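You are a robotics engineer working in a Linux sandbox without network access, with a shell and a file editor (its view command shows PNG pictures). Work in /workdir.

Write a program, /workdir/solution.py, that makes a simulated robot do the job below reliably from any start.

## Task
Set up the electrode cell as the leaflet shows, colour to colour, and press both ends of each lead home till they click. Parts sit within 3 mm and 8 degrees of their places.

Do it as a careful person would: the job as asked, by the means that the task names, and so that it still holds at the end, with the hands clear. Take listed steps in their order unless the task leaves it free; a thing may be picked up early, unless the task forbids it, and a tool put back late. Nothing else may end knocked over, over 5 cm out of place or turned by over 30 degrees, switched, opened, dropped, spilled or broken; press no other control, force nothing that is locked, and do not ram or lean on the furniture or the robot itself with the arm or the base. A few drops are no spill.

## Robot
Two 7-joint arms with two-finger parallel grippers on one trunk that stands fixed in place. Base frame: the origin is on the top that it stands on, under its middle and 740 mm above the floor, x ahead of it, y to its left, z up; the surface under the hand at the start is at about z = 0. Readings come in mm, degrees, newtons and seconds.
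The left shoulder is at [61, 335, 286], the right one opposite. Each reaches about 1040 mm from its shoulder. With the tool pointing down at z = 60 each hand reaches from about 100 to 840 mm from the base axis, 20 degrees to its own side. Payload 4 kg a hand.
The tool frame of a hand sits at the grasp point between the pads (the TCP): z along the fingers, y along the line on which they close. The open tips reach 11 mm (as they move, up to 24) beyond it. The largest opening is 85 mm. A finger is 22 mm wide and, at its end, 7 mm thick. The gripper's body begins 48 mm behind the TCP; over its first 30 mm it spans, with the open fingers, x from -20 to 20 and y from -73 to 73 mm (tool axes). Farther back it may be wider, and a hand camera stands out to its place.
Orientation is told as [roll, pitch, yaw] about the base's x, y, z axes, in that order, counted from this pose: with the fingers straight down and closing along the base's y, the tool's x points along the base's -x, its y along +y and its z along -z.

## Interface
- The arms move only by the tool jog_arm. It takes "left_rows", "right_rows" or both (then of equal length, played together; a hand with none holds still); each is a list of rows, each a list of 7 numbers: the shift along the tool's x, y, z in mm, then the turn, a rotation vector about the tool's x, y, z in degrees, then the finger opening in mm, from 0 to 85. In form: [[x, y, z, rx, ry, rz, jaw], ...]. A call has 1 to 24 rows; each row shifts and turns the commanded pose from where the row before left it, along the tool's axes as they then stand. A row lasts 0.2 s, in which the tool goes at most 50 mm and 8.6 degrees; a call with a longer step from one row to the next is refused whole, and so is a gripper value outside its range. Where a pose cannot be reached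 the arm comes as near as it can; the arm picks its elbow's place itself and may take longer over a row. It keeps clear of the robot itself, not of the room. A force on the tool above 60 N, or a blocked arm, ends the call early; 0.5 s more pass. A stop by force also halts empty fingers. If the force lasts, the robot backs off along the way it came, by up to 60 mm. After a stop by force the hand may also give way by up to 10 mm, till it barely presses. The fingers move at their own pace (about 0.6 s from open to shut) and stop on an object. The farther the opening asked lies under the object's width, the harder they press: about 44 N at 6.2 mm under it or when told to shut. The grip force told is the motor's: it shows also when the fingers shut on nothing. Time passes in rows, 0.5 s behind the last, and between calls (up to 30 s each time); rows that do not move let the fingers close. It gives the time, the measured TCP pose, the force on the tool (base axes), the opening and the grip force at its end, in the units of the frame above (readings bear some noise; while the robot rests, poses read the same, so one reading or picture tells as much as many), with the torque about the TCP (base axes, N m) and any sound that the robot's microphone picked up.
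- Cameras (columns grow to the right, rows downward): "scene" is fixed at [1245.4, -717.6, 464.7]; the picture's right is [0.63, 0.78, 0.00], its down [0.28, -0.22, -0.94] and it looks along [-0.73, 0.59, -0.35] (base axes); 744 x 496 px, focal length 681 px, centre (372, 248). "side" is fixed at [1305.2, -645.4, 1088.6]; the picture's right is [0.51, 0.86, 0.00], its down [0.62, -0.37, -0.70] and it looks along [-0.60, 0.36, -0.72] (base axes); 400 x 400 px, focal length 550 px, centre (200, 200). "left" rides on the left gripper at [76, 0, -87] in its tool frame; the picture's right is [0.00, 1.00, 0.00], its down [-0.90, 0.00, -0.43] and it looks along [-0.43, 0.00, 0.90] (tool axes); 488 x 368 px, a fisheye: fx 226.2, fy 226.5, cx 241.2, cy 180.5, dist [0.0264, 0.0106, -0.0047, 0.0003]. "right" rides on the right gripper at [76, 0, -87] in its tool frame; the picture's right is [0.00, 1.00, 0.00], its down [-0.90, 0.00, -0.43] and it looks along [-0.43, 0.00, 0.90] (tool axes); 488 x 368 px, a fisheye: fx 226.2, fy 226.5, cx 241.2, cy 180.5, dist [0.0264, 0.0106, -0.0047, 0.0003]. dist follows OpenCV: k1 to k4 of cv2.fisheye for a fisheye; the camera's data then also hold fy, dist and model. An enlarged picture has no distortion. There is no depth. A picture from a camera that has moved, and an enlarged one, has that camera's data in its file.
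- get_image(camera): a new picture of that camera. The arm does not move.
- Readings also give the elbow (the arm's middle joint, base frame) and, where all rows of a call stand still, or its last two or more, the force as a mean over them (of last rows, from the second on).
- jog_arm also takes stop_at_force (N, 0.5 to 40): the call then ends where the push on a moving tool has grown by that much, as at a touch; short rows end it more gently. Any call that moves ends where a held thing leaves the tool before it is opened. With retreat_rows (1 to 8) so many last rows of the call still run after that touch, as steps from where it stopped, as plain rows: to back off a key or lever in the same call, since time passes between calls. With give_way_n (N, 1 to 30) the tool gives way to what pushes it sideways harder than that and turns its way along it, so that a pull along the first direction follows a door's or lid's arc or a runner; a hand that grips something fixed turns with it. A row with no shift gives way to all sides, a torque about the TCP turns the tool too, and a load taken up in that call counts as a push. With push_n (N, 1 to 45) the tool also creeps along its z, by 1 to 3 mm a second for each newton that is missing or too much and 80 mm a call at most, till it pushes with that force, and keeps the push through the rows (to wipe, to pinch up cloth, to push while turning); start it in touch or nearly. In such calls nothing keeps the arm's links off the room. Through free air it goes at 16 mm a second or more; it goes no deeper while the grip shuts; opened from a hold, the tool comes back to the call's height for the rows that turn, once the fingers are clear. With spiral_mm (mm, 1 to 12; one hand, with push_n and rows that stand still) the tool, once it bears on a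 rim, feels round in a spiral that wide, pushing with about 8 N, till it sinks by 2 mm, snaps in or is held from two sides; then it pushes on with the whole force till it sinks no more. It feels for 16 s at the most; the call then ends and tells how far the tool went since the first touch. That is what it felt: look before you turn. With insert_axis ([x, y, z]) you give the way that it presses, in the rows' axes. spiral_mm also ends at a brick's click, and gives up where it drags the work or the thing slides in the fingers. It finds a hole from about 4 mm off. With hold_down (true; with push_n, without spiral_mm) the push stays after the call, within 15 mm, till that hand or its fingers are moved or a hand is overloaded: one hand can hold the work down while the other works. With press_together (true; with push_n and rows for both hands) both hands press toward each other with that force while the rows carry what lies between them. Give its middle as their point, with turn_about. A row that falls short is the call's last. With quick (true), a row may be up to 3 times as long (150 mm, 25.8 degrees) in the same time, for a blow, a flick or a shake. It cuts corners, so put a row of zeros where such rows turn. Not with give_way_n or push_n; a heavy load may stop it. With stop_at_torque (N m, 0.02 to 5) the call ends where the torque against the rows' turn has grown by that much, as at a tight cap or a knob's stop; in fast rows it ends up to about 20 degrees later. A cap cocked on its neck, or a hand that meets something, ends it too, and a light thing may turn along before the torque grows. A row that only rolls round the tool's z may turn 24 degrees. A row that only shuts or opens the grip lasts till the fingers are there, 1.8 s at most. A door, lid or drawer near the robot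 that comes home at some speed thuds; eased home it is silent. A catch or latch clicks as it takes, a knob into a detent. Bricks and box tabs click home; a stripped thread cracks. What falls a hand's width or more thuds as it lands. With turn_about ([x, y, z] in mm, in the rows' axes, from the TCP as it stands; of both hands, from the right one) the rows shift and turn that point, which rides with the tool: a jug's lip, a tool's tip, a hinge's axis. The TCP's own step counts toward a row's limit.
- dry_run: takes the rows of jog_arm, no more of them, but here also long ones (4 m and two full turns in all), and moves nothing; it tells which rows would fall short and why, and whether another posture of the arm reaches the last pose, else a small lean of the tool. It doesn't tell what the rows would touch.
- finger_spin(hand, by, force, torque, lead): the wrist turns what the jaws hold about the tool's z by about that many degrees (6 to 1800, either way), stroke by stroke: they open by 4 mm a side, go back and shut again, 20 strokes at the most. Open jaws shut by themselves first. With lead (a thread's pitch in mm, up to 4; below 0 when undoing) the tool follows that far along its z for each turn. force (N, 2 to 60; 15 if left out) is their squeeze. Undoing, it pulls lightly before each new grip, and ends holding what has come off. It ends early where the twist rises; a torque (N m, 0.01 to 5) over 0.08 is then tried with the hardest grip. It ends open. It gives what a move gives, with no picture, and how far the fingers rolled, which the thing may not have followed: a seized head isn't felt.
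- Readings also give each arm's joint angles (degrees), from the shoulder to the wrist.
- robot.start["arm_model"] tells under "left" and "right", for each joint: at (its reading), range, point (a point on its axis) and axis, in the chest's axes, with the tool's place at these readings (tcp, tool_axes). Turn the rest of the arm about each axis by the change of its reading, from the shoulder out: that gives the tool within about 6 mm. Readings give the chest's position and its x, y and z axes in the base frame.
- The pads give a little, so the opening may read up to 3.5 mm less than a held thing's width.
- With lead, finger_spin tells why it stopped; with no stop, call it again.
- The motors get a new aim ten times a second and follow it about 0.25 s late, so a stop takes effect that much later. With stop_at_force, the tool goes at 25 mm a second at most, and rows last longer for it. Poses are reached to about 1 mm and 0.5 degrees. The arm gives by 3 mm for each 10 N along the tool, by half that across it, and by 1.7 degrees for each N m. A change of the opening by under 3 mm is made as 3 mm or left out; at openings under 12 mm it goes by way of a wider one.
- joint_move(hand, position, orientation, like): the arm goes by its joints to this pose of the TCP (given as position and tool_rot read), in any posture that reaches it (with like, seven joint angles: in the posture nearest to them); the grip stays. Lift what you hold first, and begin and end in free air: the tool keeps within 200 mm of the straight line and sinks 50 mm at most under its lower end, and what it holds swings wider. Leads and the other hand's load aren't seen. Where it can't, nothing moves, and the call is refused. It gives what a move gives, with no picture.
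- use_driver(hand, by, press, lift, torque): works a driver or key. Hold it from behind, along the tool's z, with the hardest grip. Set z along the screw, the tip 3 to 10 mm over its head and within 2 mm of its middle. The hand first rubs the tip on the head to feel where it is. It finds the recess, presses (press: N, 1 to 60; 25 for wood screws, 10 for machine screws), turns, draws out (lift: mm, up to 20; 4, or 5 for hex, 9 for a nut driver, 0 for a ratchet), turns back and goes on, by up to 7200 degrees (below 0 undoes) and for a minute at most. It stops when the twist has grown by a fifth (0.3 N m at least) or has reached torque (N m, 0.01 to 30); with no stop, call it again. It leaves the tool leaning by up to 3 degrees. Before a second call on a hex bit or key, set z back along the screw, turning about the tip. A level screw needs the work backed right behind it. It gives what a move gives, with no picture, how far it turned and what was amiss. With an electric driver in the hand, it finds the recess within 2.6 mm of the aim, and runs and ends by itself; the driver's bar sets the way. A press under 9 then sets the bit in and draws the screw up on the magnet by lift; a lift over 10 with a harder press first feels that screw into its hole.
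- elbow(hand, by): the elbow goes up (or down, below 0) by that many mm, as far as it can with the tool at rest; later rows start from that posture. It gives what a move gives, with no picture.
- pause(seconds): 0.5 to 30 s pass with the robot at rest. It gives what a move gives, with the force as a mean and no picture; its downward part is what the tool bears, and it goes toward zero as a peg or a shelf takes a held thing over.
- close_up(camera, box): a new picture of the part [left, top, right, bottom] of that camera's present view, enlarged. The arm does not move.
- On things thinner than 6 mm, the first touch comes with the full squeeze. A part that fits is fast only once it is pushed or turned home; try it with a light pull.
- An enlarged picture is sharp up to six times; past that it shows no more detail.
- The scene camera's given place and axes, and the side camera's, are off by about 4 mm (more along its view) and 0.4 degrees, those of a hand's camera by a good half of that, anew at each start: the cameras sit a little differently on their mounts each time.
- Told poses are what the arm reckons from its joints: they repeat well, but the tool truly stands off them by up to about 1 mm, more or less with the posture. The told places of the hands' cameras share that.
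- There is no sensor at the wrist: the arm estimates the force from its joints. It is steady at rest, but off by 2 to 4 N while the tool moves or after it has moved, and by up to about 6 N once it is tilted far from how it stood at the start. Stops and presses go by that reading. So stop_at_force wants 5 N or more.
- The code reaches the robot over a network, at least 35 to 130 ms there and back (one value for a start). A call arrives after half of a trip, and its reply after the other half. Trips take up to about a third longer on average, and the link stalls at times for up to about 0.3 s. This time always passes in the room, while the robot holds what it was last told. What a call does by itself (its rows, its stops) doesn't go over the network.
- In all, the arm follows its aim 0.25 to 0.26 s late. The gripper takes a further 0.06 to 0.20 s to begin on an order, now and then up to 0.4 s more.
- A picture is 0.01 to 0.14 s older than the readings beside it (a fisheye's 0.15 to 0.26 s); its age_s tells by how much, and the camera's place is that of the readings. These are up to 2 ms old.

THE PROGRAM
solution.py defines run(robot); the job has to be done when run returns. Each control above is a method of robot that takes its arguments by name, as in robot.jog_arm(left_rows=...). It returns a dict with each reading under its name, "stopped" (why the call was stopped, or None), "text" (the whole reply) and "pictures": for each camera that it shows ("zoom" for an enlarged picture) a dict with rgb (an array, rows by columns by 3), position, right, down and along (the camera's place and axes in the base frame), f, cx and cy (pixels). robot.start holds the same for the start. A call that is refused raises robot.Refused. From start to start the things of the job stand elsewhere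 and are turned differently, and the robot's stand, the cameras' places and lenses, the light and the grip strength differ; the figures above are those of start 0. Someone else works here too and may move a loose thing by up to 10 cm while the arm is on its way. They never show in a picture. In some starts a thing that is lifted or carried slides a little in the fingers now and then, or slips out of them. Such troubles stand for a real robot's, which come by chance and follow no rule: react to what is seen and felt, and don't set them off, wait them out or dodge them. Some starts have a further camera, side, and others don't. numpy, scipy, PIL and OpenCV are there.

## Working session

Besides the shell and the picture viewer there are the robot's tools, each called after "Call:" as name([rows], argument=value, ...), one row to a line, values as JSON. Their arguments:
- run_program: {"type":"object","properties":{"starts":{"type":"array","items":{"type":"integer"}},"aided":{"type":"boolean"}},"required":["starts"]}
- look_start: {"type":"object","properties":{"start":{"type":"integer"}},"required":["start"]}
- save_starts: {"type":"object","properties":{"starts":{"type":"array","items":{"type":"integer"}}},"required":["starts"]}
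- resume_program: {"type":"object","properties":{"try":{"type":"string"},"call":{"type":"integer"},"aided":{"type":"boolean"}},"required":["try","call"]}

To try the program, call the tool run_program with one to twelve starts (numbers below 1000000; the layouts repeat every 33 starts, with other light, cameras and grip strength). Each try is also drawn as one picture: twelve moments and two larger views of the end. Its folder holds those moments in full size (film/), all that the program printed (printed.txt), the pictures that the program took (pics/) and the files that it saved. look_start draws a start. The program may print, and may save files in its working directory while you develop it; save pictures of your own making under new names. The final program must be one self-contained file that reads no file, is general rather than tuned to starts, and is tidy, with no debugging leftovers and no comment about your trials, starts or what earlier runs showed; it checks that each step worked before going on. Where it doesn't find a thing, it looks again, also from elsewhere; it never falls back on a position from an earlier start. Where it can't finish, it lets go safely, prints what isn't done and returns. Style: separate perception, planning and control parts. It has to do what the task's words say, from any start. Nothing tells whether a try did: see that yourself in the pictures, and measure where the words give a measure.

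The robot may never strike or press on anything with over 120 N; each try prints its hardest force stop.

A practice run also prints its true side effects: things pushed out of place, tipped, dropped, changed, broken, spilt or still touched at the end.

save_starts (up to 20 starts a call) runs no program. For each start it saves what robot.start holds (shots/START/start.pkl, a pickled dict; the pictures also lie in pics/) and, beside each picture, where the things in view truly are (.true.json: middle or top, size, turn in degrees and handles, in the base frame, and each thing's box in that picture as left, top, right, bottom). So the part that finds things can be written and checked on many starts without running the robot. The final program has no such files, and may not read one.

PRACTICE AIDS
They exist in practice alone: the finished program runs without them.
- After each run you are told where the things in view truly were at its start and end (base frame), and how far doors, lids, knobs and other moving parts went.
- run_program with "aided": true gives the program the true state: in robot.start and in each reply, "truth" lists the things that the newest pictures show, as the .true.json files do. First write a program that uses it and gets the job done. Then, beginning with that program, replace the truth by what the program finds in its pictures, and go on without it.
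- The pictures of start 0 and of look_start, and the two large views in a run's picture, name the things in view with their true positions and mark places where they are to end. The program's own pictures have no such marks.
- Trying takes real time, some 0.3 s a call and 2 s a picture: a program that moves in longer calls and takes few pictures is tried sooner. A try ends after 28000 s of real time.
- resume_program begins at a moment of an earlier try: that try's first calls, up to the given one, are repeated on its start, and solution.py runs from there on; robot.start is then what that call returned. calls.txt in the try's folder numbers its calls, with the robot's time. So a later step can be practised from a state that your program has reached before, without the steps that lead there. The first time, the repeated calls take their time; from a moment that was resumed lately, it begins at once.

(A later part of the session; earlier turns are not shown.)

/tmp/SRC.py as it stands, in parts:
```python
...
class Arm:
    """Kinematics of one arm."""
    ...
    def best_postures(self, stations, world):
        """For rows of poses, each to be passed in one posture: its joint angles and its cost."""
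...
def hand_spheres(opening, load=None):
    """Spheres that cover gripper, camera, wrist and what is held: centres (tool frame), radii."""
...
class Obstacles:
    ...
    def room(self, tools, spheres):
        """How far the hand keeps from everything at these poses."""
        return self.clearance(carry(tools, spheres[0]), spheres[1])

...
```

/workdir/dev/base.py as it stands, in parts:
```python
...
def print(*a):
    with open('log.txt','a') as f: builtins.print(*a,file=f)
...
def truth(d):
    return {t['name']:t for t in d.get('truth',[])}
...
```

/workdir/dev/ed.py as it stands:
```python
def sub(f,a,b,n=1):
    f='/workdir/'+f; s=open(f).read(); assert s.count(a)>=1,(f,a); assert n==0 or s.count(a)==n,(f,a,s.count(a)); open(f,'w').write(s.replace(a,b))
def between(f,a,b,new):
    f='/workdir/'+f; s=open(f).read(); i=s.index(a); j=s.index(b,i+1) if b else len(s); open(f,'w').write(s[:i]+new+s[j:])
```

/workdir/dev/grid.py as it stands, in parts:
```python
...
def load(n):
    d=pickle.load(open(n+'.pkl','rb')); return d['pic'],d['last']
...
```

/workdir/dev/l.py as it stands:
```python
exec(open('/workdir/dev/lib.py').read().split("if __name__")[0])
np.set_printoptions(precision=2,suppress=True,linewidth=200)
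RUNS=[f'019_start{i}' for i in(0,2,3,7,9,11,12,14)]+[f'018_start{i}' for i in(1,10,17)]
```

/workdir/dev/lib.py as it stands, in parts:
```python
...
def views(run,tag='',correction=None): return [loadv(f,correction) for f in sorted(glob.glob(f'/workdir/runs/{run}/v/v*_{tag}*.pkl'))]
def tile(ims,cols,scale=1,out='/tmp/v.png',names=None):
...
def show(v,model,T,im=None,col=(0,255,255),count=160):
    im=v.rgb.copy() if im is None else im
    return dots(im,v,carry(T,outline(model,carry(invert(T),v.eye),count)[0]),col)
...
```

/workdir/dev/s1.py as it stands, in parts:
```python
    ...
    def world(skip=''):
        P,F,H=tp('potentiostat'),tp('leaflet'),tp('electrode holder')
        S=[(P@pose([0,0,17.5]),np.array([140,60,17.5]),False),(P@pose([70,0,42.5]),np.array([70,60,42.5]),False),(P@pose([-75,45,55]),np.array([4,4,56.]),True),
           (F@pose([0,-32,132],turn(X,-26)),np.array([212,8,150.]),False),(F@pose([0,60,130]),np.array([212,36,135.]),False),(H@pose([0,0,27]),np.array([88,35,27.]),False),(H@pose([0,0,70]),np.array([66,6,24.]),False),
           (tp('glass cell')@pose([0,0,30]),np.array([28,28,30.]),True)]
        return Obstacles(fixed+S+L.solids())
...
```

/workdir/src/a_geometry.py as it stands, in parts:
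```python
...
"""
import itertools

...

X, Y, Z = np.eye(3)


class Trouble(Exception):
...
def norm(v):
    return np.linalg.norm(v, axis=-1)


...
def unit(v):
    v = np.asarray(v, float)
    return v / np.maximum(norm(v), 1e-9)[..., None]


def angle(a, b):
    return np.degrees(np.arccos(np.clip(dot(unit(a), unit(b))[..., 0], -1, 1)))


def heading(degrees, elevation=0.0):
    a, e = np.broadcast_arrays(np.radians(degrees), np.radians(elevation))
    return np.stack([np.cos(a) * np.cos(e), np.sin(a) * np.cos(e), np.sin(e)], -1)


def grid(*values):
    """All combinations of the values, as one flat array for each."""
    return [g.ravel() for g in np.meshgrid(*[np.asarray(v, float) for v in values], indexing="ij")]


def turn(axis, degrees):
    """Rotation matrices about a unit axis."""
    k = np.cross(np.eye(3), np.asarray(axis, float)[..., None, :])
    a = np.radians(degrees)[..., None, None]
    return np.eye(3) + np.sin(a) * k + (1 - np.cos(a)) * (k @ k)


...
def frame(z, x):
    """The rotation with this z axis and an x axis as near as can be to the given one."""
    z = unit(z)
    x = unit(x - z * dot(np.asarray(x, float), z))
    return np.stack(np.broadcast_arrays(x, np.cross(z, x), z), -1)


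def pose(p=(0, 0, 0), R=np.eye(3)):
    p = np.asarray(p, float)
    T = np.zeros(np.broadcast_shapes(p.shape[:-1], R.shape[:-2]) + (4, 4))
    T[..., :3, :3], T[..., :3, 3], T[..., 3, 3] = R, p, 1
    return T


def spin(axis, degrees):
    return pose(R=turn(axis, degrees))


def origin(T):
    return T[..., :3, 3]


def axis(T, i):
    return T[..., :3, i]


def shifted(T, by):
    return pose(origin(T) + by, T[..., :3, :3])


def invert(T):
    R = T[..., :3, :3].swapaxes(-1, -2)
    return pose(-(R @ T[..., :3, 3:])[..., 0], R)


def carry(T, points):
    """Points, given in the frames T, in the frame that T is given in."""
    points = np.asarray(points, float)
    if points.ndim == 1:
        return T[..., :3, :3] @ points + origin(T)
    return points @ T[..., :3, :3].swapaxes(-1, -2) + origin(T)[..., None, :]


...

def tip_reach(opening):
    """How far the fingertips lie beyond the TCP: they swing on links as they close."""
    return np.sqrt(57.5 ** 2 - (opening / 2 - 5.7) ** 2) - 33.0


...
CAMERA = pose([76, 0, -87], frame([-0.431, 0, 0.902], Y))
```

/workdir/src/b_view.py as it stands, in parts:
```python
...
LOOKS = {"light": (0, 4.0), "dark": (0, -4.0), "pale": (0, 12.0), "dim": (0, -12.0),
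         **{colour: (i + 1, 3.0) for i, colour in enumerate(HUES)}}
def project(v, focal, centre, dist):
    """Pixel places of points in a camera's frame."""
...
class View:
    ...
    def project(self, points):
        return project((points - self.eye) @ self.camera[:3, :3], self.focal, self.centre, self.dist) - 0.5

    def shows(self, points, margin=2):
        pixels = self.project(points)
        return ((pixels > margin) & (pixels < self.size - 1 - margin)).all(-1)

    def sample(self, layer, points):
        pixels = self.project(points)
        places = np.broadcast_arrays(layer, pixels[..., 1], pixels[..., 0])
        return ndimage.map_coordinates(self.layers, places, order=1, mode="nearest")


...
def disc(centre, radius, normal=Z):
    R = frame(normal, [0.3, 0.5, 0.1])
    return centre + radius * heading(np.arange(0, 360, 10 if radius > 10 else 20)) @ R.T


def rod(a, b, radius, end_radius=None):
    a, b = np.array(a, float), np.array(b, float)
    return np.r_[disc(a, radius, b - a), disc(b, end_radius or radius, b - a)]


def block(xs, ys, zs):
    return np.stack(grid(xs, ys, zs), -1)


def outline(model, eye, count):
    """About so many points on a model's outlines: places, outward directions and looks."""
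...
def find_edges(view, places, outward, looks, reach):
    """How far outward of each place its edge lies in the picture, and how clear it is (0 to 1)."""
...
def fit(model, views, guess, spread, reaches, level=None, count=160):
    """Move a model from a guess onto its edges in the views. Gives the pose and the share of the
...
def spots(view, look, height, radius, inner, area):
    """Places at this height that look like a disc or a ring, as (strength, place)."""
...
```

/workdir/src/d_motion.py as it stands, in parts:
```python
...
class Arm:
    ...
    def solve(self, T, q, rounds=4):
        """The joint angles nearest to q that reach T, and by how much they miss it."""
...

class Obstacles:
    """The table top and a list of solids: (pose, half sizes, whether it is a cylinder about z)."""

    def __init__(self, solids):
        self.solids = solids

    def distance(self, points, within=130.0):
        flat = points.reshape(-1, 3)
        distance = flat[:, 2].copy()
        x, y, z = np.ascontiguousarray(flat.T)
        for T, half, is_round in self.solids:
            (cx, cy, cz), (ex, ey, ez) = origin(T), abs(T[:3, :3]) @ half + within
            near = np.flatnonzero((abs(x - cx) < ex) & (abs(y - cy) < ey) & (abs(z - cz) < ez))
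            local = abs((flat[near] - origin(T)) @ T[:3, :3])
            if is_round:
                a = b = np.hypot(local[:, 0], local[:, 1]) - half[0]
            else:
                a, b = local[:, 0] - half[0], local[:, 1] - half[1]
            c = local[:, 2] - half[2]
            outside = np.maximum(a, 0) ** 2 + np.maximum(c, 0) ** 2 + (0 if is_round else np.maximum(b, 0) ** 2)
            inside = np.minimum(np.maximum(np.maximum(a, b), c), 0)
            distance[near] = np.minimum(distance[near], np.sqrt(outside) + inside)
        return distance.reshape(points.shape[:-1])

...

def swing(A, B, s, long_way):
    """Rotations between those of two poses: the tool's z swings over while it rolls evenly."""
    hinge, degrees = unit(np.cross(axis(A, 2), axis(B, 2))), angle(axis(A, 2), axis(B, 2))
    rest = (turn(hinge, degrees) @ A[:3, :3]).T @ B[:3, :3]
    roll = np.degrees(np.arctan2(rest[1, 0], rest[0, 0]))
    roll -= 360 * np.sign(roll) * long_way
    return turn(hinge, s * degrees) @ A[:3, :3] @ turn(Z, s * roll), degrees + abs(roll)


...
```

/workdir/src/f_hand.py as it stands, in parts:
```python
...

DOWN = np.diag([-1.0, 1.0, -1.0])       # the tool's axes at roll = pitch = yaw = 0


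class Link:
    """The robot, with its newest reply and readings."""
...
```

View /tmp/v.png

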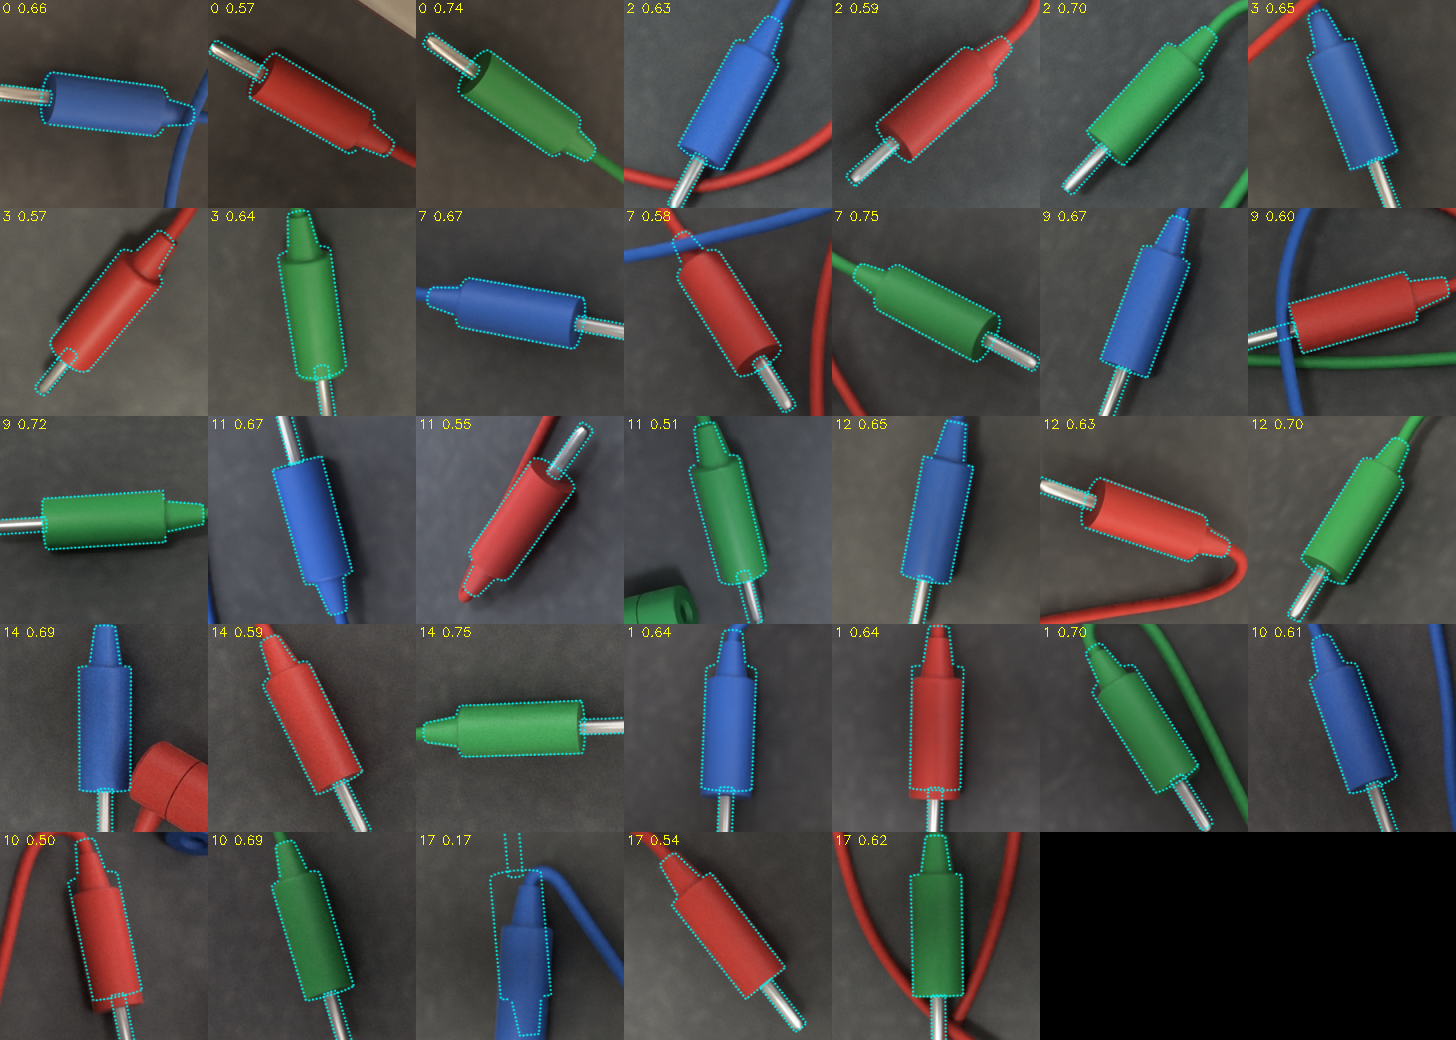

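```bash
cd /workdir; python3 - <<'E'
exec(open('/workdir/dev/ed.py').read())
between('src/b_view.py','def fit(model','def spots(','''def fit(model, views, guess, spread, reaches, axes=np.eye(3), count=160):
    """Move a model from a guess onto its edges in the views. Gives the pose and the share of the
    outline that the views bear out.

    The spread tells how far off the guess may be, along and about the axes. The edges are sought
    within each of the reaches in turn.
    """
    spread = np.array(spread) * np.r_[1, 1, 1, np.radians([1, 1, 1])]
    T, moved, share = guess, np.zeros(6), 0.0
    for reach in reaches:
        rows = []
        for view in views:
            places, outward, looks = outline(model, carry(invert(T), view.eye), count)
            places, outward = carry(T, places), outward @ T[:3, :3].T
            seen = view.shows(places)
            places, outward = places[seen], outward[seen]
            rows.append(np.column_stack([outward @ axes, np.cross(places - origin(T), outward) @ axes,
                                         *find_edges(view, places, outward, looks[seen], reach)]))
        rows = np.concatenate(rows)
        J, (off, clear, pixel) = rows[:, :6] * spread, rows[:, 6:].T
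        width, change = np.maximum(reach / 3, pixel), np.zeros(6)
        for _ in range(4):
            weight = clear / (1 + ((off - J @ change) / width) ** 2) ** 2 / (3 * width) ** 2
            change = np.linalg.solve(J.T * weight @ J + np.eye(6), J.T * weight @ off - moved)
        moved += change
        shift, twist = (change * spread).reshape(2, 3) @ axes.T
        T = pose(origin(T) + shift, turn(unit(twist), np.degrees(norm(twist))) @ T[:3, :3])
        share = (clear * np.exp(-((off - J @ change) / (1.5 * width)) ** 2)).sum() / max(len(rows), 0.6 * count)
    return T, share


def best_fit(model, views, guesses, spread, reach, axes=np.eye(3)):
    """The best fit from several guesses, whose outlines may be up to the reach off."""
    pixel = min(norm(origin(guesses[0]) - view.eye) / view.focal[0] for view in views)
    reaches = np.geomspace(reach, max(2 * pixel, 1.2), 8)
    if len(guesses) > 3:
        shares = [fit(model, views, T, spread, reaches[:3], axes, 80)[1] for T in guesses]
        guesses = [guesses[i] for i in np.argsort(shares)[::-1][:max(3, len(guesses) // 6)]]
    return max((fit(model, views, T, spread, reaches, axes) for T in guesses), key=lambda found: found[1])


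def calibrate(views, tool, opening):
    """From where a hand's camera is told to be to where its own fingers show it (tool frame)."""
    face, tip, camera = opening / 2, tip_reach(opening), tool @ CAMERA
    sides = [block([11], [s * (face + 1.6), s * (face + 6.6)], [tip - 38.1, tip - 3.9]) for s in (-1, 1)]
    model = [(carry(invert(CAMERA), corners), "light") for corners in sides]
    fits = [fit(model, views, camera @ pose(shift), (3, 3, 3, 0.15, 0.15, 0.15), np.geomspace(4, 0.3, 8))
            for shift in block([-2, 2], [-3, 0, 3], [-3, 3])]
    seen, share = max(fits, key=lambda found: found[1])
    return CAMERA @ invert(seen) @ tool, share


''')
E
cat > src/c_things.py <<'E'


# ---- The things of the job. Each has a frame whose z points up as it stands, or back as it goes in ----

LEADS = ("blue", "red", "green")
HOLES = {"yellow": (-13.4, 13.4), "blue": (13.4, 13.4), "red": (13.4, -13.4), "green": (-13.4, -13.4)}
SOCKETS = {"green": 28.0, "red": 70.0, "blue": 112.0}
RACK = {"red": -60.0, "yellow": -20.0, "green": 20.0, "blue": 60.0}
RING = np.array([-75.0, 0, 35])         # the middle of the ring's floor on the potentiostat
TABLE = ((-60.0, 1100.0), (-420.0, 420.0))

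# Where each part belongs, in the order of the leaflet: on which thing, and how in that thing's frame.
SEATS = {
    "glass": ("potentiostat", pose(RING)),
    "magnet": ("glass", pose([0, 0, 4])),
    "lid": ("potentiostat", pose(RING + 52 * Z)),
    **{f"{colour} electrode": ("lid", pose([x, y, 36])) for colour, (x, y) in HOLES.items()},
    **{f"{colour} connector": (f"{colour} electrode", pose([0, 0, 24.5])) for colour in LEADS},
    **{f"{colour} plug": ("potentiostat", pose([SOCKETS[colour], -74.3, 48], turn(X, 90))) for colour in LEADS},
}


def box(xs, ys, zs):
    low, high = np.array([xs, ys, zs], float).T
    return pose((low + high) / 2), (high - low) / 2, False


def post(a, b, radius):
    a, b = np.array(a, float), np.array(b, float)
    return pose((a + b) / 2, frame(b - a, [0.3, 0.5, 0.1])), np.array([radius, radius, norm(b - a) / 2]), True


def placed(T, solids):
    return [(T @ P, half, is_round) for P, half, is_round in solids]


class Rest(NamedTuple):
    """One way in which a thing may rest, and the round mark by which it is spotted then."""
    attitude: np.ndarray                # its pose, with the mark straight above the origin
    height: float                       # of the mark
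    look: str
    radius: float
    inner: float = 0.0                  # of a mark that is a ring
    turns: int = 1                      # how many headings to try
    reach: float = 6.0
    spread: tuple = (4, 4, 1, 0.3, 0.3, 15)


class Kind(NamedTuple):
    model: list
    solids: list                        # its body first
    rests: list
    size: float                         # radius of a ball that holds it
    enough: float = 0.42                # the share of its outline that shows it beyond doubt


def lying(colour, radius):
    return Rest(pose(radius * Z, turn(Y, 90)), radius, colour, 8, turns=8, spread=(5, 5, 2, 8, 8, 25))


def electrode(colour):
    radius, look, top = (2.6, "light", 26) if colour == "yellow" else (1.7, "yellow", 24)
    return Kind([(rod(-14 * Z, 14 * Z, 5.9), colour), (rod(14 * Z, top * Z, radius), look)],
                [post(-14 * Z, 14 * Z, 6), post(-58 * Z, -14 * Z, 3), post(14 * Z, top * Z, radius)],
                [Rest(pose(68 * Z), 72, colour, 7, spread=(4, 4, 1.5, 1, 1, 0.01)), lying(colour, 6)], 30)


def connector(colour):
    return Kind([(rod(-10.5 * Z, 10.5 * Z, 7.5), colour)],
                [post(-10.5 * Z, 10.5 * Z, 7.5), post([7, 0, 6], [17, 0, 6], 2.7)],
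                [lying(colour, 7.5), Rest(pose(10.5 * Z), 12, colour, 8, spread=(4, 4, 2, 5, 5, 0.01))], 20)


def plug(colour):
    return Kind([(rod(-14 * Z, 14 * Z, 6), colour), (rod(14 * Z, 23 * Z, 3.6, 2.3), colour),
                 (rod(-27.5 * Z, -14 * Z, 1.7), "light")],
                [post(-14 * Z, 14 * Z, 6), post(-28 * Z, -14 * Z, 1.8), post(14 * Z, 24 * Z, 3)], [lying(colour, 6)], 30)


KINDS = {
    "potentiostat": Kind(
        [(rod(RING, RING + 11 * Z, 34.3), "dark"), (disc(RING + 11 * Z, 28.5), "pale"),
         (block([-139.4, 30], [-59.7, 59.7], [35]), "light"), (block([0, 139.4], [-59.7, 59.7], [83.5]), "light")],
        [box([-140, 140], [-60, 60], [0, 35]), box([0, 140], [-60.5, 60], [0, 84]), post(RING, RING + 11 * Z, 34.5),
         post([-75, 45, 35], [-75, 45, 111], 4)],
        [Rest(pose([75, 0, 0]), 46, "dark", 34.3, 28.5, 24, 20, (6, 6, 0.3, 0.05, 0.05, 10))], 160),
    "leaflet": Kind(
        [(np.array([[x, y, z] for x in (-210, 210) for y, z in ((-96, 2), (56, 263))], float), "light")],
        [(pose([0, -20, 132], turn(X, -30.2)), np.array([214, 8, 156]), False), box([-214, 214], [-50, 100], [0, 70]),
         box([-214, 214], [10, 100], [0, 180])],
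        [Rest(pose([0, 20, 0]), 132, "light", 90, 0, 18, 70, (60, 60, 2, 0.3, 0.3, 15))], 260),
    "holder": Kind(
        [(block([-88, 88], [-20, 20], [54]), "light"), *((rod([x, 0, 54], [x, 0, 82], 5.9), c) for c, x in RACK.items())],
        [box([-89, 89], [-22, 22], [0, 55]), box([-89, 89], [-36, 36], [0, 10])],
        [Rest(pose(-x * X), 72, c, 7, 0, 30, 10, (5, 5, 1, 0.1, 0.1, 8)) for c, x in RACK.items()], 100),
    "glass": Kind(
        [(disc(60 * Z, 28), "pale"), (disc(60 * Z, 25), "dim")], [post(0 * Z, 60 * Z, 28)],
        [Rest(pose(), 60, "pale", 28.3, 24.7, reach=4, spread=(4, 4, 1, 0.3, 0.3, 0.01))], 45),
    "magnet": Kind(
        [(rod(0 * Z, 11 * Z, 9.5), "light")], [post(0 * Z, 11 * Z, 9.5)],
        [Rest(pose(), 8, "light", 10, spread=(4, 4, 1, 0.3, 0.3, 0.01))], 15, 0.55),
    "lid": Kind(
        [(rod(8 * Z, 22 * Z, 30), "light"), *((block([4.7 * s, 9.4 * s], [28, 52.7], [14, 22]), "light") for s in (-1, 1)),
         *((disc([x, y, 22], 9), colour) for colour, (x, y) in HOLES.items())],
        [post(0 * Z, 22 * Z, 30), box([-10, 10], [25, 53], [13, 22])],
        [Rest(pose(), 20, "light", 30, turns=12, reach=8)], 55),
    **{f"{colour} electrode": electrode(colour) for colour in HOLES},
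    **{f"{colour} connector": connector(colour) for colour in LEADS},
    **{f"{colour} plug": plug(colour) for colour in LEADS},
}
FRONT = [*((disc([x, -60.5, 48], 11.2, Y), colour) for colour, x in SOCKETS.items()), KINDS["potentiostat"].model[-1]]


def find_tail(body, colour, views):
    """Turn a connector's body so that its tail is where the views show one. Also tells how much
    better that is than a tail at the other end."""
    flip, roll = grid([0, 180], np.arange(0, 360, 6))
    poses = body @ spin(X, flip) @ spin(Z, roll)
    along, around = grid(np.arange(8.0, 15), np.arange(0, 360, 45))
    tail = carry(poses, 6 * Z + along[:, None] * X + heading(around)[:, [2, 0, 1]] * (3.3 - along[:, None] / 10))
    score = 0
    for view in views:
        free = np.ones(view.size[::-1], np.uint8)
        cv2.fillConvexPoly(free, cv2.convexHull(np.int32(view.project(carry(body, rod(-11 * Z, 11 * Z, 8))))), 0)
        x, y = np.moveaxis(np.clip(view.project(tail), 0, view.size - 1).astype(int), -1, 0)
        score = score + (free[y, x] * (2 * view.sample(LOOKS[colour][0], tail) - 1)).mean(1) / len(views)
    best = score.argmax()
    return poses[best], score[best] - max(score[flip != flip[best]].max(), 0)


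class Scene:
    """Where the things are believed to be."""

    def __init__(self, open_side):
        self.poses, self.seated = {}, set()
        self.fixed = [post([60, y, 0], [60, y, 335], 52) for y in (-330, 330)]          # the robot's own columns
        self.fixed += [post(0 * Z, 150 * Z, 75), post(0 * Z, 1000 * Z, 30), box([-430, -230], [-999, 999], [0, 1500]),
                       box([-999, 2000], sorted([-420 * open_side, -620 * open_side]), [0, 1500])]      # and the walls

    def solids(self, names):
        return [solid for name in names if name in self.poses for solid in placed(self.poses[name], KINDS[name].solids)]

    def seat(self, name):
        host, seat = SEATS[name]
        return self.poses[host] @ seat

    def search(self, name, views, area=TABLE, rests=None, most=4):
        """Where in the views a thing may be, as (pose, share of its outline seen), best first."""
        kind, found = KINDS[name], []
        others = [other for other in self.poses if other != name]
        screens = Obstacles(self.fixed + self.solids(other for other in others if other in self.seated
                                                     or other == "leaflet" or "electrode" in other and name != "holder"))
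        supports = Obstacles(self.solids(other for other in others if other in ("potentiostat", "holder")))
        for rest in rests or kind.rests:
            marks = [(*spot, view) for view in views for spot in spots(view, rest.look, rest.height, rest.radius, rest.inner, area)]
            tried = 0
            for _, place, view in sorted(marks, key=lambda mark: -mark[0]):
                ray = np.linspace(place, view.eye, 200)
                if tried == most or screens.distance(ray[6:], 5).min() < 2:
                    continue
                inside = np.flatnonzero(supports.distance(ray - rest.height * Z + Z, 5) < 0) if rest.height < 30 else []
                if len(inside) and supports.distance(ray, 5).min() < 0:         # it lies on top of something
                    place = ray[inside[-1]]
                guesses = pose(place - rest.height * Z, turn(Z, np.arange(rest.turns) * 360 / rest.turns)) @ rest.attitude
                found.append(best_fit(kind.model, [view], guesses, rest.spread, rest.reach))
                tried += 1
        found.sort(key=lambda one: -one[1])
        return [(T, share) for i, (T, share) in enumerate(found)
                if all(norm(origin(T) - origin(better)) > 12 for better, _ in found[:i])]
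E
sed -i 's/^import itertools$/from typing import NamedTuple/' src/a_geometry.py
python3 - <<'E'
exec(open('/workdir/dev/ed.py').read())
# Obstacles belongs to geometry
s=open('/workdir/src/d_motion.py').read(); i=s.index('class Obstacles:'); j=s.index('def swing(')
ob=s[i:j]; open('/workdir/src/d_motion.py','w').write(s[:i]+s[j:])
ob=ob.replace('def __init__(self, solids):\n        self.solids = solids','def __init__(self, solids, floor=0.0):\n        self.solids, self.floor = solids, floor').replace('flat[:, 2].copy()','flat[:, 2] - self.floor')
sub('src/a_geometry.py','def tip_reach(',ob+'def tip_reach(')
s=open('/workdir/src/c_things.py').read(); i=s.index('def box('); j=s.index('class Rest(')
open('/workdir/src/c_things.py','w').write(s[:i]+s[j:]); sub('src/a_geometry.py','class Obstacles:',s[i:j]+'class Obstacles:')
E
cat > dev/t5.py <<'E'
exec(open('/workdir/dev/l.py').read())
def tp(t): return pose([*t['centre'][:2],0],turn(Z,t['yaw']))
NAME={'holder':'electrode holder','glass':'glass cell','magnet':'stirring magnet','lid':'cell lid'}
ims=[]
for r in RUNS[:8]:
    V=views(r,'tile')[-3:]; tr=V[0].truth; F=views(r,'finger')
    c,s=calibrate(F,F[0].tool,85.2); CORR[r]=c
    V=views(r,'tile')[-3:]
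    for v in V: tr.update(v.truth)
    S=Scene(-1 if V[1].truth['potentiostat']['centre'][1]<0 else 1); S.poses['leaflet']=tp(tr['leaflet'])
    print(r,round(s,2),end=' ')
    for n in['potentiostat','holder','lid','glass','magnet']+[f'{c} {e}' for c in LEADS for e in('plug','connector')]:
        t=time.time(); F=S.search(n,V,rests=[KINDS[n].rests[n=='holder']]); t=time.time()-t
        G=tp(tr[NAME.get(n,n)])@pose([0,-12*(n=='lid'),0])
        ok=[norm((origin(T)-origin(G))[:2])<8 for T,_ in F]
        print(f'|{n[:3]}',' '.join(f"{s*100:.0f}{'*' if o else ''}" for (T,s),o in zip(F[:3],ok)),end=' ')
        if ' ' not in n: S.poses[n]=F[0][0]
        if n=='holder':
            for c,x in RACK.items(): S.poses[c+' electrode']=F[0][0]@pose([x,0,68])
            v=views(r,'electrode-h')[1]; ims.append(show(v,KINDS[n].model,F[0][0]))
    print()
tile(ims[:3],3,.9)
E
time python3 dev/t5.py
```

```text
019_start0 0.74 |pot 87* 27 24 |hol 48* 12 |lid 69* 11 5 |gla 90* 66 65 |mag 86* 37 29 |blu 78 45 39 |blu 84 80* 51 |red 67* 30 25 |red 75 64* 32 |gre 81* 43 |gre 87 87 
019_start2 0.71 |pot 77* 20 20 |hol 46* 15 15 |lid 77* 12 11 |gla 73* 65 56 |mag 84* 48 28 |blu 68* 29 |blu 81 68* |red 60* 28 |red 75 68* |gre 74* 44 19 |gre 87 56* 22 
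019_start3 0.75 |pot 86* 27 26 |hol 41* 13 12 |lid 42* 12 9 |gla 96* 64 63 |mag 83* 45 42 |blu 79* 45 28 |blu 82 71* 37 |red 67* 32 |red 77 60* |gre 86* 30 27 |gre 82 76* 41 
019_start7 0.72 |pot 83* 28 21 |hol 39* 17 13 |lid 88* 13 10 |gla 92* 69 64 |mag 85* 41 27 |blu 72* 44 |blu 77 69* |red 62* 32 |red 89 59* |gre 77* 28 |gre 84 78* 
019_start9 0.78 |pot 88* 18 16 |hol 41* 14 10 |lid 88* 12 11 |gla 94* 70 40 |mag 71* 56 41 |blu 83* 32 |blu 82 77* |red 69 30 |red 87 64* |gre 87* 41 |gre 84 77* 
019_start11 0.76 |pot 81* 25 15 |hol 45* 12 10 |lid 70* 7 3 |gla 84* 61 60 |mag 99* 45 35 |blu 65* 40 33 |blu 74* 65 22 |red 61* 27 |red 76* 48 |gre 92* 33 |gre 89* 70 
019_start12 0.77 |pot 88* 27 10 |hol 44* 12 |lid 77* 9 5 |gla 94* 63 63 |mag 69* 42 33 |blu 81* 34 |blu 80 72* |red 75* 48 28 |red 82 64* 25 |gre 82* 41 |gre 86 84* 
019_start14 0.88 |pot 89* 29 21 |hol 52* 15 13 |lid 93* 13 13 |gla 98* 68 59 |mag 69* 52 43 |blu 71* 38 34 |blu 65 61* 57 |red 72* 39 |red 92 81* |gre 91* 34 |gre 87* 78 
real	0m47.551s
user	0m47.430s
sys	0m0.645s
```

View /tmp/v.png

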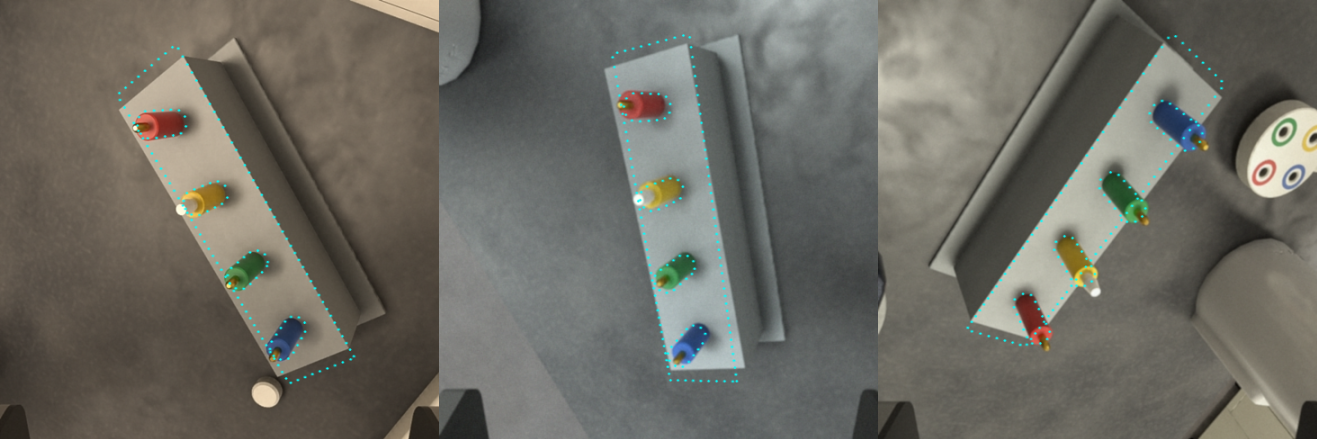

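```bash
cd /workdir; sed -i 's/block(\[-88, 88\], \[-20, 20\], \[54\])/block([-82, 82], [-20.5, 20.5], [54])/; s/box(\[-89, 89\], \[-22, 22\], \[0, 55\])/box([-83, 83], [-22, 22], [0, 55])/' src/c_things.py; cat > src/e_plan.py <<'E'


class Handling(NamedTuple):
    """How a kind of part is gripped, by its round body, and put in."""
    width: float
    body: tuple                         # the stretch of its axis that the pads may hold
    bite: float                         # how much of that they should
    steepest: float                     # how far the fingers may lean from that axis
    gape: float                         # the opening to come with, the one to hold with and the one to let go with
    hold: float
    leave: float
    entry: float                        # how far it goes into its seat
    push: float                         # the force that takes it home


HANDLING = {
    "glass": Handling(56, (25, 60), 22, 30, 72, 52, 66, 11, 8),
    "magnet": Handling(19, (0, 11), 5, 45, 29, 15.5, 20, 50, 0),
    "lid": Handling(60, (8, 22), 12, 30, 76, 55, 70, 10, 8),
    "electrode": Handling(12, (-14, 14), 17, 105, 22, 6, 18, 44, 8),
    "connector": Handling(15, (-10.5, 10.5), 13, 105, 22, 5, 21, 10, 25),
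    "plug": Handling(12, (-14, 14), 20, 105, 20, 3, 18, 14, 26),
}


def sort_of(name):
    return name.split()[-1]


def load_spheres(name, held):
    """Spheres round a part that lies so in the tool frame."""
    rows = []
    for T, half, _ in placed(held, KINDS[name].solids):
        radius = min(half)
        spans = [np.linspace(radius - h, h - radius, int(np.ceil((h - radius) / radius * 1.5)) + 1) for h in half]
        rows += [(*centre, radius) for centre in carry(T, block(*spans))]
    return np.array(rows)


def grasps(name, T):
    """Tool poses on a part, in its own frame, and how poor a hold each gives."""
    how, upright = HANDLING[sort_of(name)], abs(T[2, 2]) > 0.7
    low, high = how.body
    if upright:
        rolls, stations = np.arange(0, 180, 15), high - np.array([0.5, 0.75]) * how.bite
    else:                                                 # close level with the table
        rolls, stations = np.degrees(np.arctan2(T[2, 1], T[2, 0])) + np.array([0, -10, 10]), np.arange(low - 6, high + 7, 2)
    roll, tilt, station, flip = grid(rolls, np.arange(-105, 106, 15), stations, [0, 180])
    keep = abs(tilt) <= how.steepest
    roll, tilt, station, flip = roll[keep], tilt[keep], station[keep], flip[keep]
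    G = pose(station[:, None] * Z, turn(Z, roll) @ turn(Y, tilt) @ DOWN @ turn(Z, flip))
    tools, tip = T @ G, tip_reach(how.width)
    down = -tools[:, 2, 2]
    corner = 11 * abs(tools[:, 2, 0]) + (how.gape / 2 + 7) * abs(tools[:, 2, 1])
    floor = T[2, 3] - (how.width / 2 if not upright else 100 if sort_of(name) == "electrode" else 0)
    depth = np.minimum(np.interp(abs(tilt), [0, 90], [how.bite / 2, 7]),
                       (tools[:, 2, 3] - corner - floor - 2) / np.maximum(down, 0.05))
    G = G @ pose((depth - tip)[:, None] * Z)
    line = carry(invert(G), np.arange(low + 0.25, high, 0.5)[:, None] * Z)
    held = 0.5 * ((abs(line[..., 0]) < 10.5) & (line[..., 2] < tip - 1.5) & (line[..., 2] > tip - 30)).sum(1)
    cost = 4 * (1 - np.minimum(held / (how.bite - 1.5), 1)) + (1 - down) + 5 * abs(tools[:, 2, 1])
    keep = (held >= 0.45 * how.bite) & (down > 0.45)
    return G[keep], cost[keep]


def squeeze(room):
    """The cost of having so little room."""
    return np.where(room > 0.3, 4 * np.exp(-np.maximum(room, 0) / 2.5), np.inf)


def backed(tools, distance):
    return tools @ pose(-distance * Z)


def plan_picks(arm, world, name, T):
    """The best grasps at each tilt: tool poses in the part's frame, postures, costs."""
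    how = HANDLING[sort_of(name)]
    G, cost = grasps(name, T)
    own = Obstacles(KINDS[name].solids[1:], -np.inf)
    cost += squeeze(np.minimum(*(own.room(G, hand_spheres(w)) for w in (how.gape, how.width))) + 0.5) / 2
    G, cost = G[np.isfinite(cost)], cost[np.isfinite(cost)]
    if not len(G):
        return G, G, cost
    postures, strain = arm.best_postures(np.stack([backed(T @ G, HOVER), T @ G, shifted(T @ G, 50 * Z)], 1), world)
    cost += strain
    live = np.isfinite(cost)
    cost[live] += squeeze(np.min([world.room(backed(T @ G[live], d), hand_spheres(how.gape)) for d in (0, 20, HOVER)], 0))
    tilt = np.round(np.degrees(np.arctan2(G[:, 2, 0], -G[:, 2, 2])))
    best = [i for t in np.unique(tilt) for i in np.argsort(np.where(tilt == t, cost, np.inf))[:4]
            if tilt[i] == t and np.isfinite(cost[i])]
    return G[best], postures[best], cost[best]


def plan_places(arm, world, name, G, goals, entry):
    """Postures and costs to put a part, gripped so, into each of the goals."""
    how = HANDLING[sort_of(name)]
    tools = goals @ G
    before = shifted(tools, entry)
    postures, cost = arm.best_postures(np.stack([before, tools, backed(tools, 40)], 1), world)
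    live = np.isfinite(cost)
    if live.any():
        closed, open_ = hand_spheres(how.width), hand_spheres(how.leave)
        cost[live] += squeeze(np.min([world.room(before[live], closed), world.room(tools[live], closed),
                                      *(world.room(backed(tools[live], d), open_) for d in (0, 15, 40))], 0))
    return postures, cost


def seat_options(scene, name):
    """The poses that a part may take in its seat, and their costs."""
    sort, seat = sort_of(name), scene.seat(name)
    goals = seat @ spin(Z, np.arange(0, 360, 360 if sort == "lid" else 10))
    cost = np.zeros(len(goals))
    if sort == "connector":                               # its cable should run clear of the pins, toward its plug
        others = [carry(scene.seat(other), 20 * Z) for other in SEATS if "electrode" in other and other != SEATS[name][0]]
        cable = carry(goals, 6 * Z + np.arange(10, 50, 4)[:, None] * X)
        cost += 2.5 * np.exp(-(norm((cable[:, :, None] - others)[..., :2]).min((1, 2)) / 13) ** 2)
        plug_at = origin(scene.seat(name.replace("connector", "plug")) @ pose(150 * Z))
        cost += (angle(axis(goals, 0), (plug_at - origin(seat)) * [1, 1, 0]) / 130) ** 2
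    return goals, cost


class Plan(NamedTuple):
    cost: float
    grasp: np.ndarray                   # the tool in the part's frame
    pick_posture: np.ndarray
    goal: np.ndarray


def plan_move(arm, pick_world, place_world, name, T, goals, goal_costs, entry, steepest=180):
    """The best way to take a part from where it is to one of the goals, or None."""
    plans = []
    for G, posture, pick_cost in zip(*plan_picks(arm, pick_world, name, T)):
        if angle(axis(G, 2), -Z) <= steepest:
            postures, cost = plan_places(arm, place_world, name, G, goals, entry)
            cost += pick_cost + goal_costs + 0.5 * abs(postures - posture).max(1)
            plans.append(Plan(cost.min(), G, posture, goals[cost.argmin()]))
    return min((plan for plan in plans if np.isfinite(plan.cost)), key=lambda plan: plan.cost, default=None)
E
python3 - <<'E'
exec(open('/workdir/dev/ed.py').read())
sub('src/f_hand.py',"DOWN = np.diag([-1.0, 1.0, -1.0])       # the tool's axes at roll = pitch = yaw = 0\n\n\n","")
sub('src/a_geometry.py',"X, Y, Z = np.eye(3)\n","X, Y, Z = np.eye(3)\nDOWN = np.diag([-1.0, 1.0, -1.0])       # the tool's axes at roll = pitch = yaw = 0\n")
sub('src/e_plan.py',"HANDLING = {","HOVER = 60.0                            # the hand takes a last look from so far before a grasp\nHANDLING = {")
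E
cat dev/tab.py; cat > dev/t8.py <<'E'
exec(open('/workdir/dev/l.py').read())
import json
def things(i):
    d={}
    for f in glob.glob(f'/workdir/shots/{i}/**/*.true.json',recursive=True):
        j=json.load(open(f)); j=j if isinstance(j,list) else j.get('things',j)
        for t in j: d[t['name']]=t
    return d
def tp(t): return pose([*t['centre'][:2],0],turn(Z,t['yaw']))
def scene_of(i,rng):
    st=pickle.load(open(f'/workdir/shots/{i}/start.pkl','rb')); tr=things(i); side=np.sign(st['pictures']['scene']['position'][1])
    arm=Arm(st['arm_model']['right' if side<0 else 'left'],pose(st['chest position'],np.array(st['chest axes']).T))
    S=Scene(side)
    for n,m in{'potentiostat':'potentiostat','leaflet':'leaflet','holder':'electrode holder','glass':'glass cell','magnet':'stirring magnet','lid':'cell lid'}.items():
        if m in tr: S.poses[n]=tp(tr[m])@pose([0,-12*(n=='lid'),0])
    for c,x in RACK.items(): S.poses[c+' electrode']=S.poses['holder']@pose([x,0,68])
    for c in LEADS:
        for e,r in(('connector',7.5),('plug',6)):
            if f'{c} {e}' in tr:
                t=tr[f'{c} {e}']; f=rng.choice([-1,1])
                S.poses[f'{c} {e}']=tp(t)@pose([-3.5*(e=='connector'),0,r],turn(X,90*f))
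    return S,arm
if __name__=='__main__':
  rng=np.random.default_rng(0)
  for i in range(20):
    S,arm=scene_of(i,rng); print(f'{i:2d}',origin(S.poses['potentiostat'])[:2].astype(int),end=' '); t=time.time()
    for n,(host,_) in SEATS.items():
        how=HANDLING[sort_of(n)]
        if n in S.poses:
            W=Obstacles(S.fixed+S.solids(o for o in S.poses if o!=n),-5); W2=Obstacles(S.fixed+S.solids(o for o in S.poses if o!=n and (o!=host or o=='potentiostat') and (o,n)!=('glass','lid')),-5)
            goals,gc=seat_options(S,n)
            if n=='magnet': goals=shifted(goals,12*Z)
            p=plan_move(arm,W,W2,n,S.poses[n],goals,gc,axis(goals[0],2)*(how.entry+12),1 if n=='magnet' else 180)
        else: p=0
        print(n.split()[0][0]*(' ' in n)+sort_of(n)[:2],'?' if p==0 else f'NO{origin(S.poses[n])[:2].astype(int)}' if p is None else f"{p.cost:.1f}/{np.degrees(np.arctan2(p.grasp[2,0],-p.grasp[2,2])):.0f}",end=' ')
        S.poses[n]=p.goal if p and n!='magnet' else S.seat(n)
    print(f'{time.time()-t:.0f}s')
E
time python3 dev/t8.py
```

```text
import json,glob,numpy as np
def things(i):
    T={}
    for f in glob.glob(f'/workdir/shots/{i}/pics/*.true.json'):
        for t in json.load(open(f))['things']: T[t['name']]=t
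    return T
if __name__=='__main__':
  for n in ['potentiostat','leaflet','electrode holder','glass cell','stirring magnet','cell lid','green connector','red connector','blue connector','green plug','red plug','blue plug','red electrode','yellow gas tube']:
    print(n)
    for i in range(20):
        t=things(i).get(n)
        print('  ',i,t and (t['centre'],t['size'],t['yaw'],t['tilt'],t['foot_top_z']))
 0 [ 530 -118] gl 0.7/-15 ma 1.8/0 li 1.3/-30 yel 1.2/-15 bel 1.2/-15 rel 1.4/-15 gel 2.2/0 bco NO[922 -56] rco 5.3/-75 gco NO[ 738 -253] bpl NO[847 -91] rpl NO[ 690 -210] gpl NO[ 756 -300] 4s
 1 [ 530 -118] gl 0.8/-15 ma 0.8/0 li 1.1/-30 yel 1.3/-15 bel 1.2/-15 rel 1.6/-15 gel 2.4/0 bco NO[725 -39] rco NO[900 -31] gco NO[ 582 -221] bpl NO[844   7] rpl NO[ 829 -201] gpl NO[ 879 -261] 4s
 2 [ 580 -118] gl 0.7/-15 ma 0.6/0 li 1.0/-30 yel 1.9/-30 bel 1.8/-15 rel 2.0/-30 gel 3.4/-15 bco 6.2/-45 rco 7.7/-45 gco 8.7/-75 bpl NO[ 829 -118] rpl NO[ 898 -151] gpl 5.1/-75 4sTraceback (most recent call last):
  File "/workdir/dev/t8.py", line 26, in <module>
    S,arm=scene_of(i,rng); print(f'{i:2d}',origin(S.poses['potentiostat'])[:2].astype(int),end=' '); t=time.time()
          ~~~~~~~~^^^^^^^
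  File "/workdir/dev/t8.py", line 16, in scene_of
    for c,x in RACK.items(): S.poses[c+' electrode']=S.poses['holder']@pose([x,0,68])
                                                     ~~~~~~~^^^^^^^^^^
KeyError: 'holder'

real	0m12.164s
user	0m12.173s
sys	0m0.168s
```

```bash
cd /workdir; python3 - <<'E'
exec(open('/workdir/dev/ed.py').read())
between('src/e_plan.py','    tilt = np.round(np.degrees(np.arctan2(G','def plan_places','''    order = np.argsort(cost)[:np.isfinite(cost).sum()]
    if sort_of(name) != "lid":                            # grasps that differ only in their roll go in alike
        alike = np.round(np.c_[G[order, 2, 0] * 10, G[order, 2, 2] * 10, G[order, 2, 3] / 2])
        order = order[np.sort(np.unique(alike, axis=0, return_index=True)[1])]
    return G[order], postures[order], cost[order]


''')
sub('src/e_plan.py','"""The best grasps at each tilt: tool poses in the part\'s frame, postures, costs."""','"""Grasps that the arm can make, best first: tool poses in the part\'s frame, postures, costs."""')
between('src/e_plan.py','    plans = []\n',None,'''    best = Plan(np.inf, None, None, None)
    for G, posture, pick_cost in zip(*plan_picks(arm, pick_world, name, T)):
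        if pick_cost + 0.5 < best.cost and angle(axis(G, 2), -Z) <= steepest:
            postures, cost = plan_places(arm, place_world, name, G, goals, entry)
            cost += pick_cost + goal_costs + 0.5 * abs(postures - posture).max(1)
            if cost.min() < best.cost:
                best = Plan(cost.min(), G, posture, goals[cost.argmin()])
    return best
''')
sub('src/e_plan.py',"to one of the goals, or None.","to one of the goals; it costs infinity if there is none.")
sub('src/e_plan.py','Handling(12, (-14, 14), 20, 105','Handling(12, (-7, 14), 19, 105')
sub('dev/t8.py',"    for c,x in RACK.items(): S.poses","    for c,x in RACK.items():\n        if 'holder' in S.poses: S.poses")
sub('dev/t8.py',"if p is None else","if p.cost==np.inf else")
sub('dev/t8.py',"if p and n!=","if p and p.cost<np.inf and n!=")
E
time python3 dev/t8.py
```

```text
 0 [ 530 -118] gl 0.7/-15 ma 1.8/0 li 1.3/-30 yel 1.2/-15 bel 1.2/-15 rel 1.5/15 gel 2.2/0 bco NO[922 -56] rco 5.1/-75 gco NO[ 738 -253] bpl NO[847 -91] rpl 3.8/90 gpl 4.5/90 2s
 1 [ 530 -118] gl 0.8/-15 ma 0.8/0 li 1.1/-30 yel 1.4/-15 bel 1.2/-15 rel 1.7/-15 gel 2.6/0 bco NO[725 -39] rco NO[900 -31] gco NO[ 582 -221] bpl NO[844   7] rpl NO[ 829 -201] gpl NO[ 879 -261] 1s
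 2 [ 580 -118] gl 0.8/-15 ma 0.6/0 li 1.0/-30 yel 1.9/-30 bel 1.8/-15 rel 2.1/-30 gel 3.4/-15 bco 6.2/-45 rco 7.7/-45 gco 8.7/-75 bpl NO[ 829 -118] rpl NO[ 898 -151] gpl 4.9/-75 2s
 3 [ 430 -118] gl 1.2/-30 ma 1.5/0 li NO[ 165 -257] yel ? bel ? rel ? gel ? bco NO[532  -7] rco 3.5/-75 gco NO[ 815 -267] bpl NO[733 -77] rpl 4.2/-90 gpl 3.9/-90 2s
 4 [ 530 -118] gl 0.9/-15 ma 0.8/0 li 1.7/-30 yel 1.2/-15 bel 1.3/-15 rel 1.4/15 gel 2.2/0 bco NO[763 -29] rco 4.4/-75 gco NO[ 713 -123] bpl NO[ 790 -110] rpl NO[ 847 -167] gpl 4.0/-90 2s
 5 [ 530 -118] gl 1.2/-30 ma 0.8/0 li 1.0/-15 yel ? bel ? rel ? gel ? bco 10.3/75 rco 5.0/-90 gco 6.7/-75 bpl 5.6/-75 rpl NO[ 859 -147] gpl 4.6/-75 1s
 6 [ 630 -118] gl 0.8/0 ma 0.7/0 li 2.8/-30 yel 1.5/-15 bel 1.4/0 rel 1.9/-15 gel 2.7/0 bco 6.6/60 rco 4.9/-90 gco 6.7/90 bpl NO[943   8] rpl NO[ 856 -148] gpl NO[ 823 -238] 1s
 7 [ 530 -118] gl 0.6/0 ma 0.8/0 li 1.0/-30 yel 1.8/-15 bel 1.4/-15 rel 1.8/-30 gel 3.1/-15 bco 5.6/-45 rco 4.1/-60 gco 6.1/-75 bpl 4.7/-75 rpl NO[ 844 -197] gpl 4.0/-75 1s
 8 [470 118] gl 1.6/-30 ma 2.5/0 li 0.8/-15 yel ? bel ? rel ? gel ? bco 5.5/45 rco NO[208 363] gco 8.2/90 bpl 5.4/-90 rpl NO[274 164] gpl 4.5/75 1s
 9 [ 530 -118] gl 0.6/0 ma NO[ 265 -306] li 0.9/-15 yel 1.8/-30 bel 1.5/-15 rel 2.0/-30 gel 3.3/-15 bco 5.9/-45 rco 3.7/-75 gco NO[ 716 -161] bpl NO[820 -82] rpl NO[ 818 -218] gpl 5.1/-75 2s
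10 [ 630 -118] gl 0.7/15 ma 0.6/0 li 2.4/-30 yel 1.5/-15 bel 1.3/0 rel 1.8/-30 gel 2.3/0 bco NO[844 -46] rco 5.5/-75 gco NO[ 880 -317] bpl NO[943   3] rpl 6.7/-75 gpl NO[1005 -247] 1s
11 [570 118] gl 0.7/0 ma 1.6/0 li 2.2/-30 yel ? bel ? rel ? gel ? bco 3.6/-75 rco 4.6/75 gco NO[345 326] bpl 4.4/-90 rpl NO[270 199] gpl NO[333 359] 2s
12 [ 530 -118] gl 2.2/-30 ma 0.9/0 li 1.3/-30 yel 1.3/-15 bel 1.2/-15 rel 1.7/-15 gel 2.5/0 bco 6.0/-60 rco 5.4/75 gco NO[ 598 -286] bpl 4.3/-75 rpl NO[ 849 -195] gpl 4.0/-75 2s
13 [ 580 -118] gl 0.8/-15 ma 2.2/0 li 0.8/-15 yel 1.5/-15 bel 1.3/0 rel 1.9/-15 gel 2.5/0 bco 10.4/-75 rco 5.2/-75 gco 9.6/-45 bpl NO[921 -91] rpl NO[ 834 -172] gpl NO[ 903 -251] 1s
14 [ 530 -118] gl 0.8/15 ma 0.7/0 li 1.4/-30 yel 1.9/-30 bel 1.4/-15 rel 2.0/-30 gel 3.1/-15 bco NO[745 -41] rco NO[833 -14] gco 6.6/-90 bpl NO[844   6] rpl 4.5/-75 gpl 4.5/90 2s
15 [ 530 -118] gl 1.0/-15 ma NO[  96 -203] li 1.4/-15 yel ? bel ? rel ? gel ? bco 6.1/-75 rco NO[779 -16] gco 7.2/-90 bpl NO[844   5] rpl 4.1/-75 gpl 5.0/-75 1s
16 [ 530 -118] gl 0.8/-15 ma 0.8/0 li 0.9/-15 yel ? bel ? rel ? gel ? bco 6.0/-75 rco 4.2/-75 gco 6.9/-90 bpl 3.9/-75 rpl NO[ 811 -239] gpl 3.9/-90 2s
17 [ 530 -118] gl 0.7/-15 ma 1.3/0 li 1.8/-30 yel ? bel ? rel ? gel ? bco NO[ 571 -220] rco 5.1/-60 gco NO[ 729 -244] bpl NO[844 -32] rpl NO[ 774 -234] gpl NO[ 844 -203] 1s
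18 [ 580 -118] gl 0.6/15 ma 1.3/0 li 1.0/-30 yel 1.4/-15 bel 1.3/0 rel 1.7/-15 gel 2.5/0 bco NO[787 -35] rco 5.2/-75 gco NO[767 -76] bpl NO[894   7] rpl 5.1/-90 gpl NO[ 796 -342] 1s
19 [ 530 -118] gl 0.6/0 ma 1.3/0 li 1.4/-30 yel 1.5/-15 bel 1.2/-15 rel 1.7/-30 gel 2.5/0 bco 6.2/-45 rco 7.0/-90 gco NO[ 667 -252] bpl NO[905 -87] rpl NO[ 844 -100] gpl NO[ 815 -330] 1s
real	0m30.972s
user	0m30.634s
sys	0m0.488s
```

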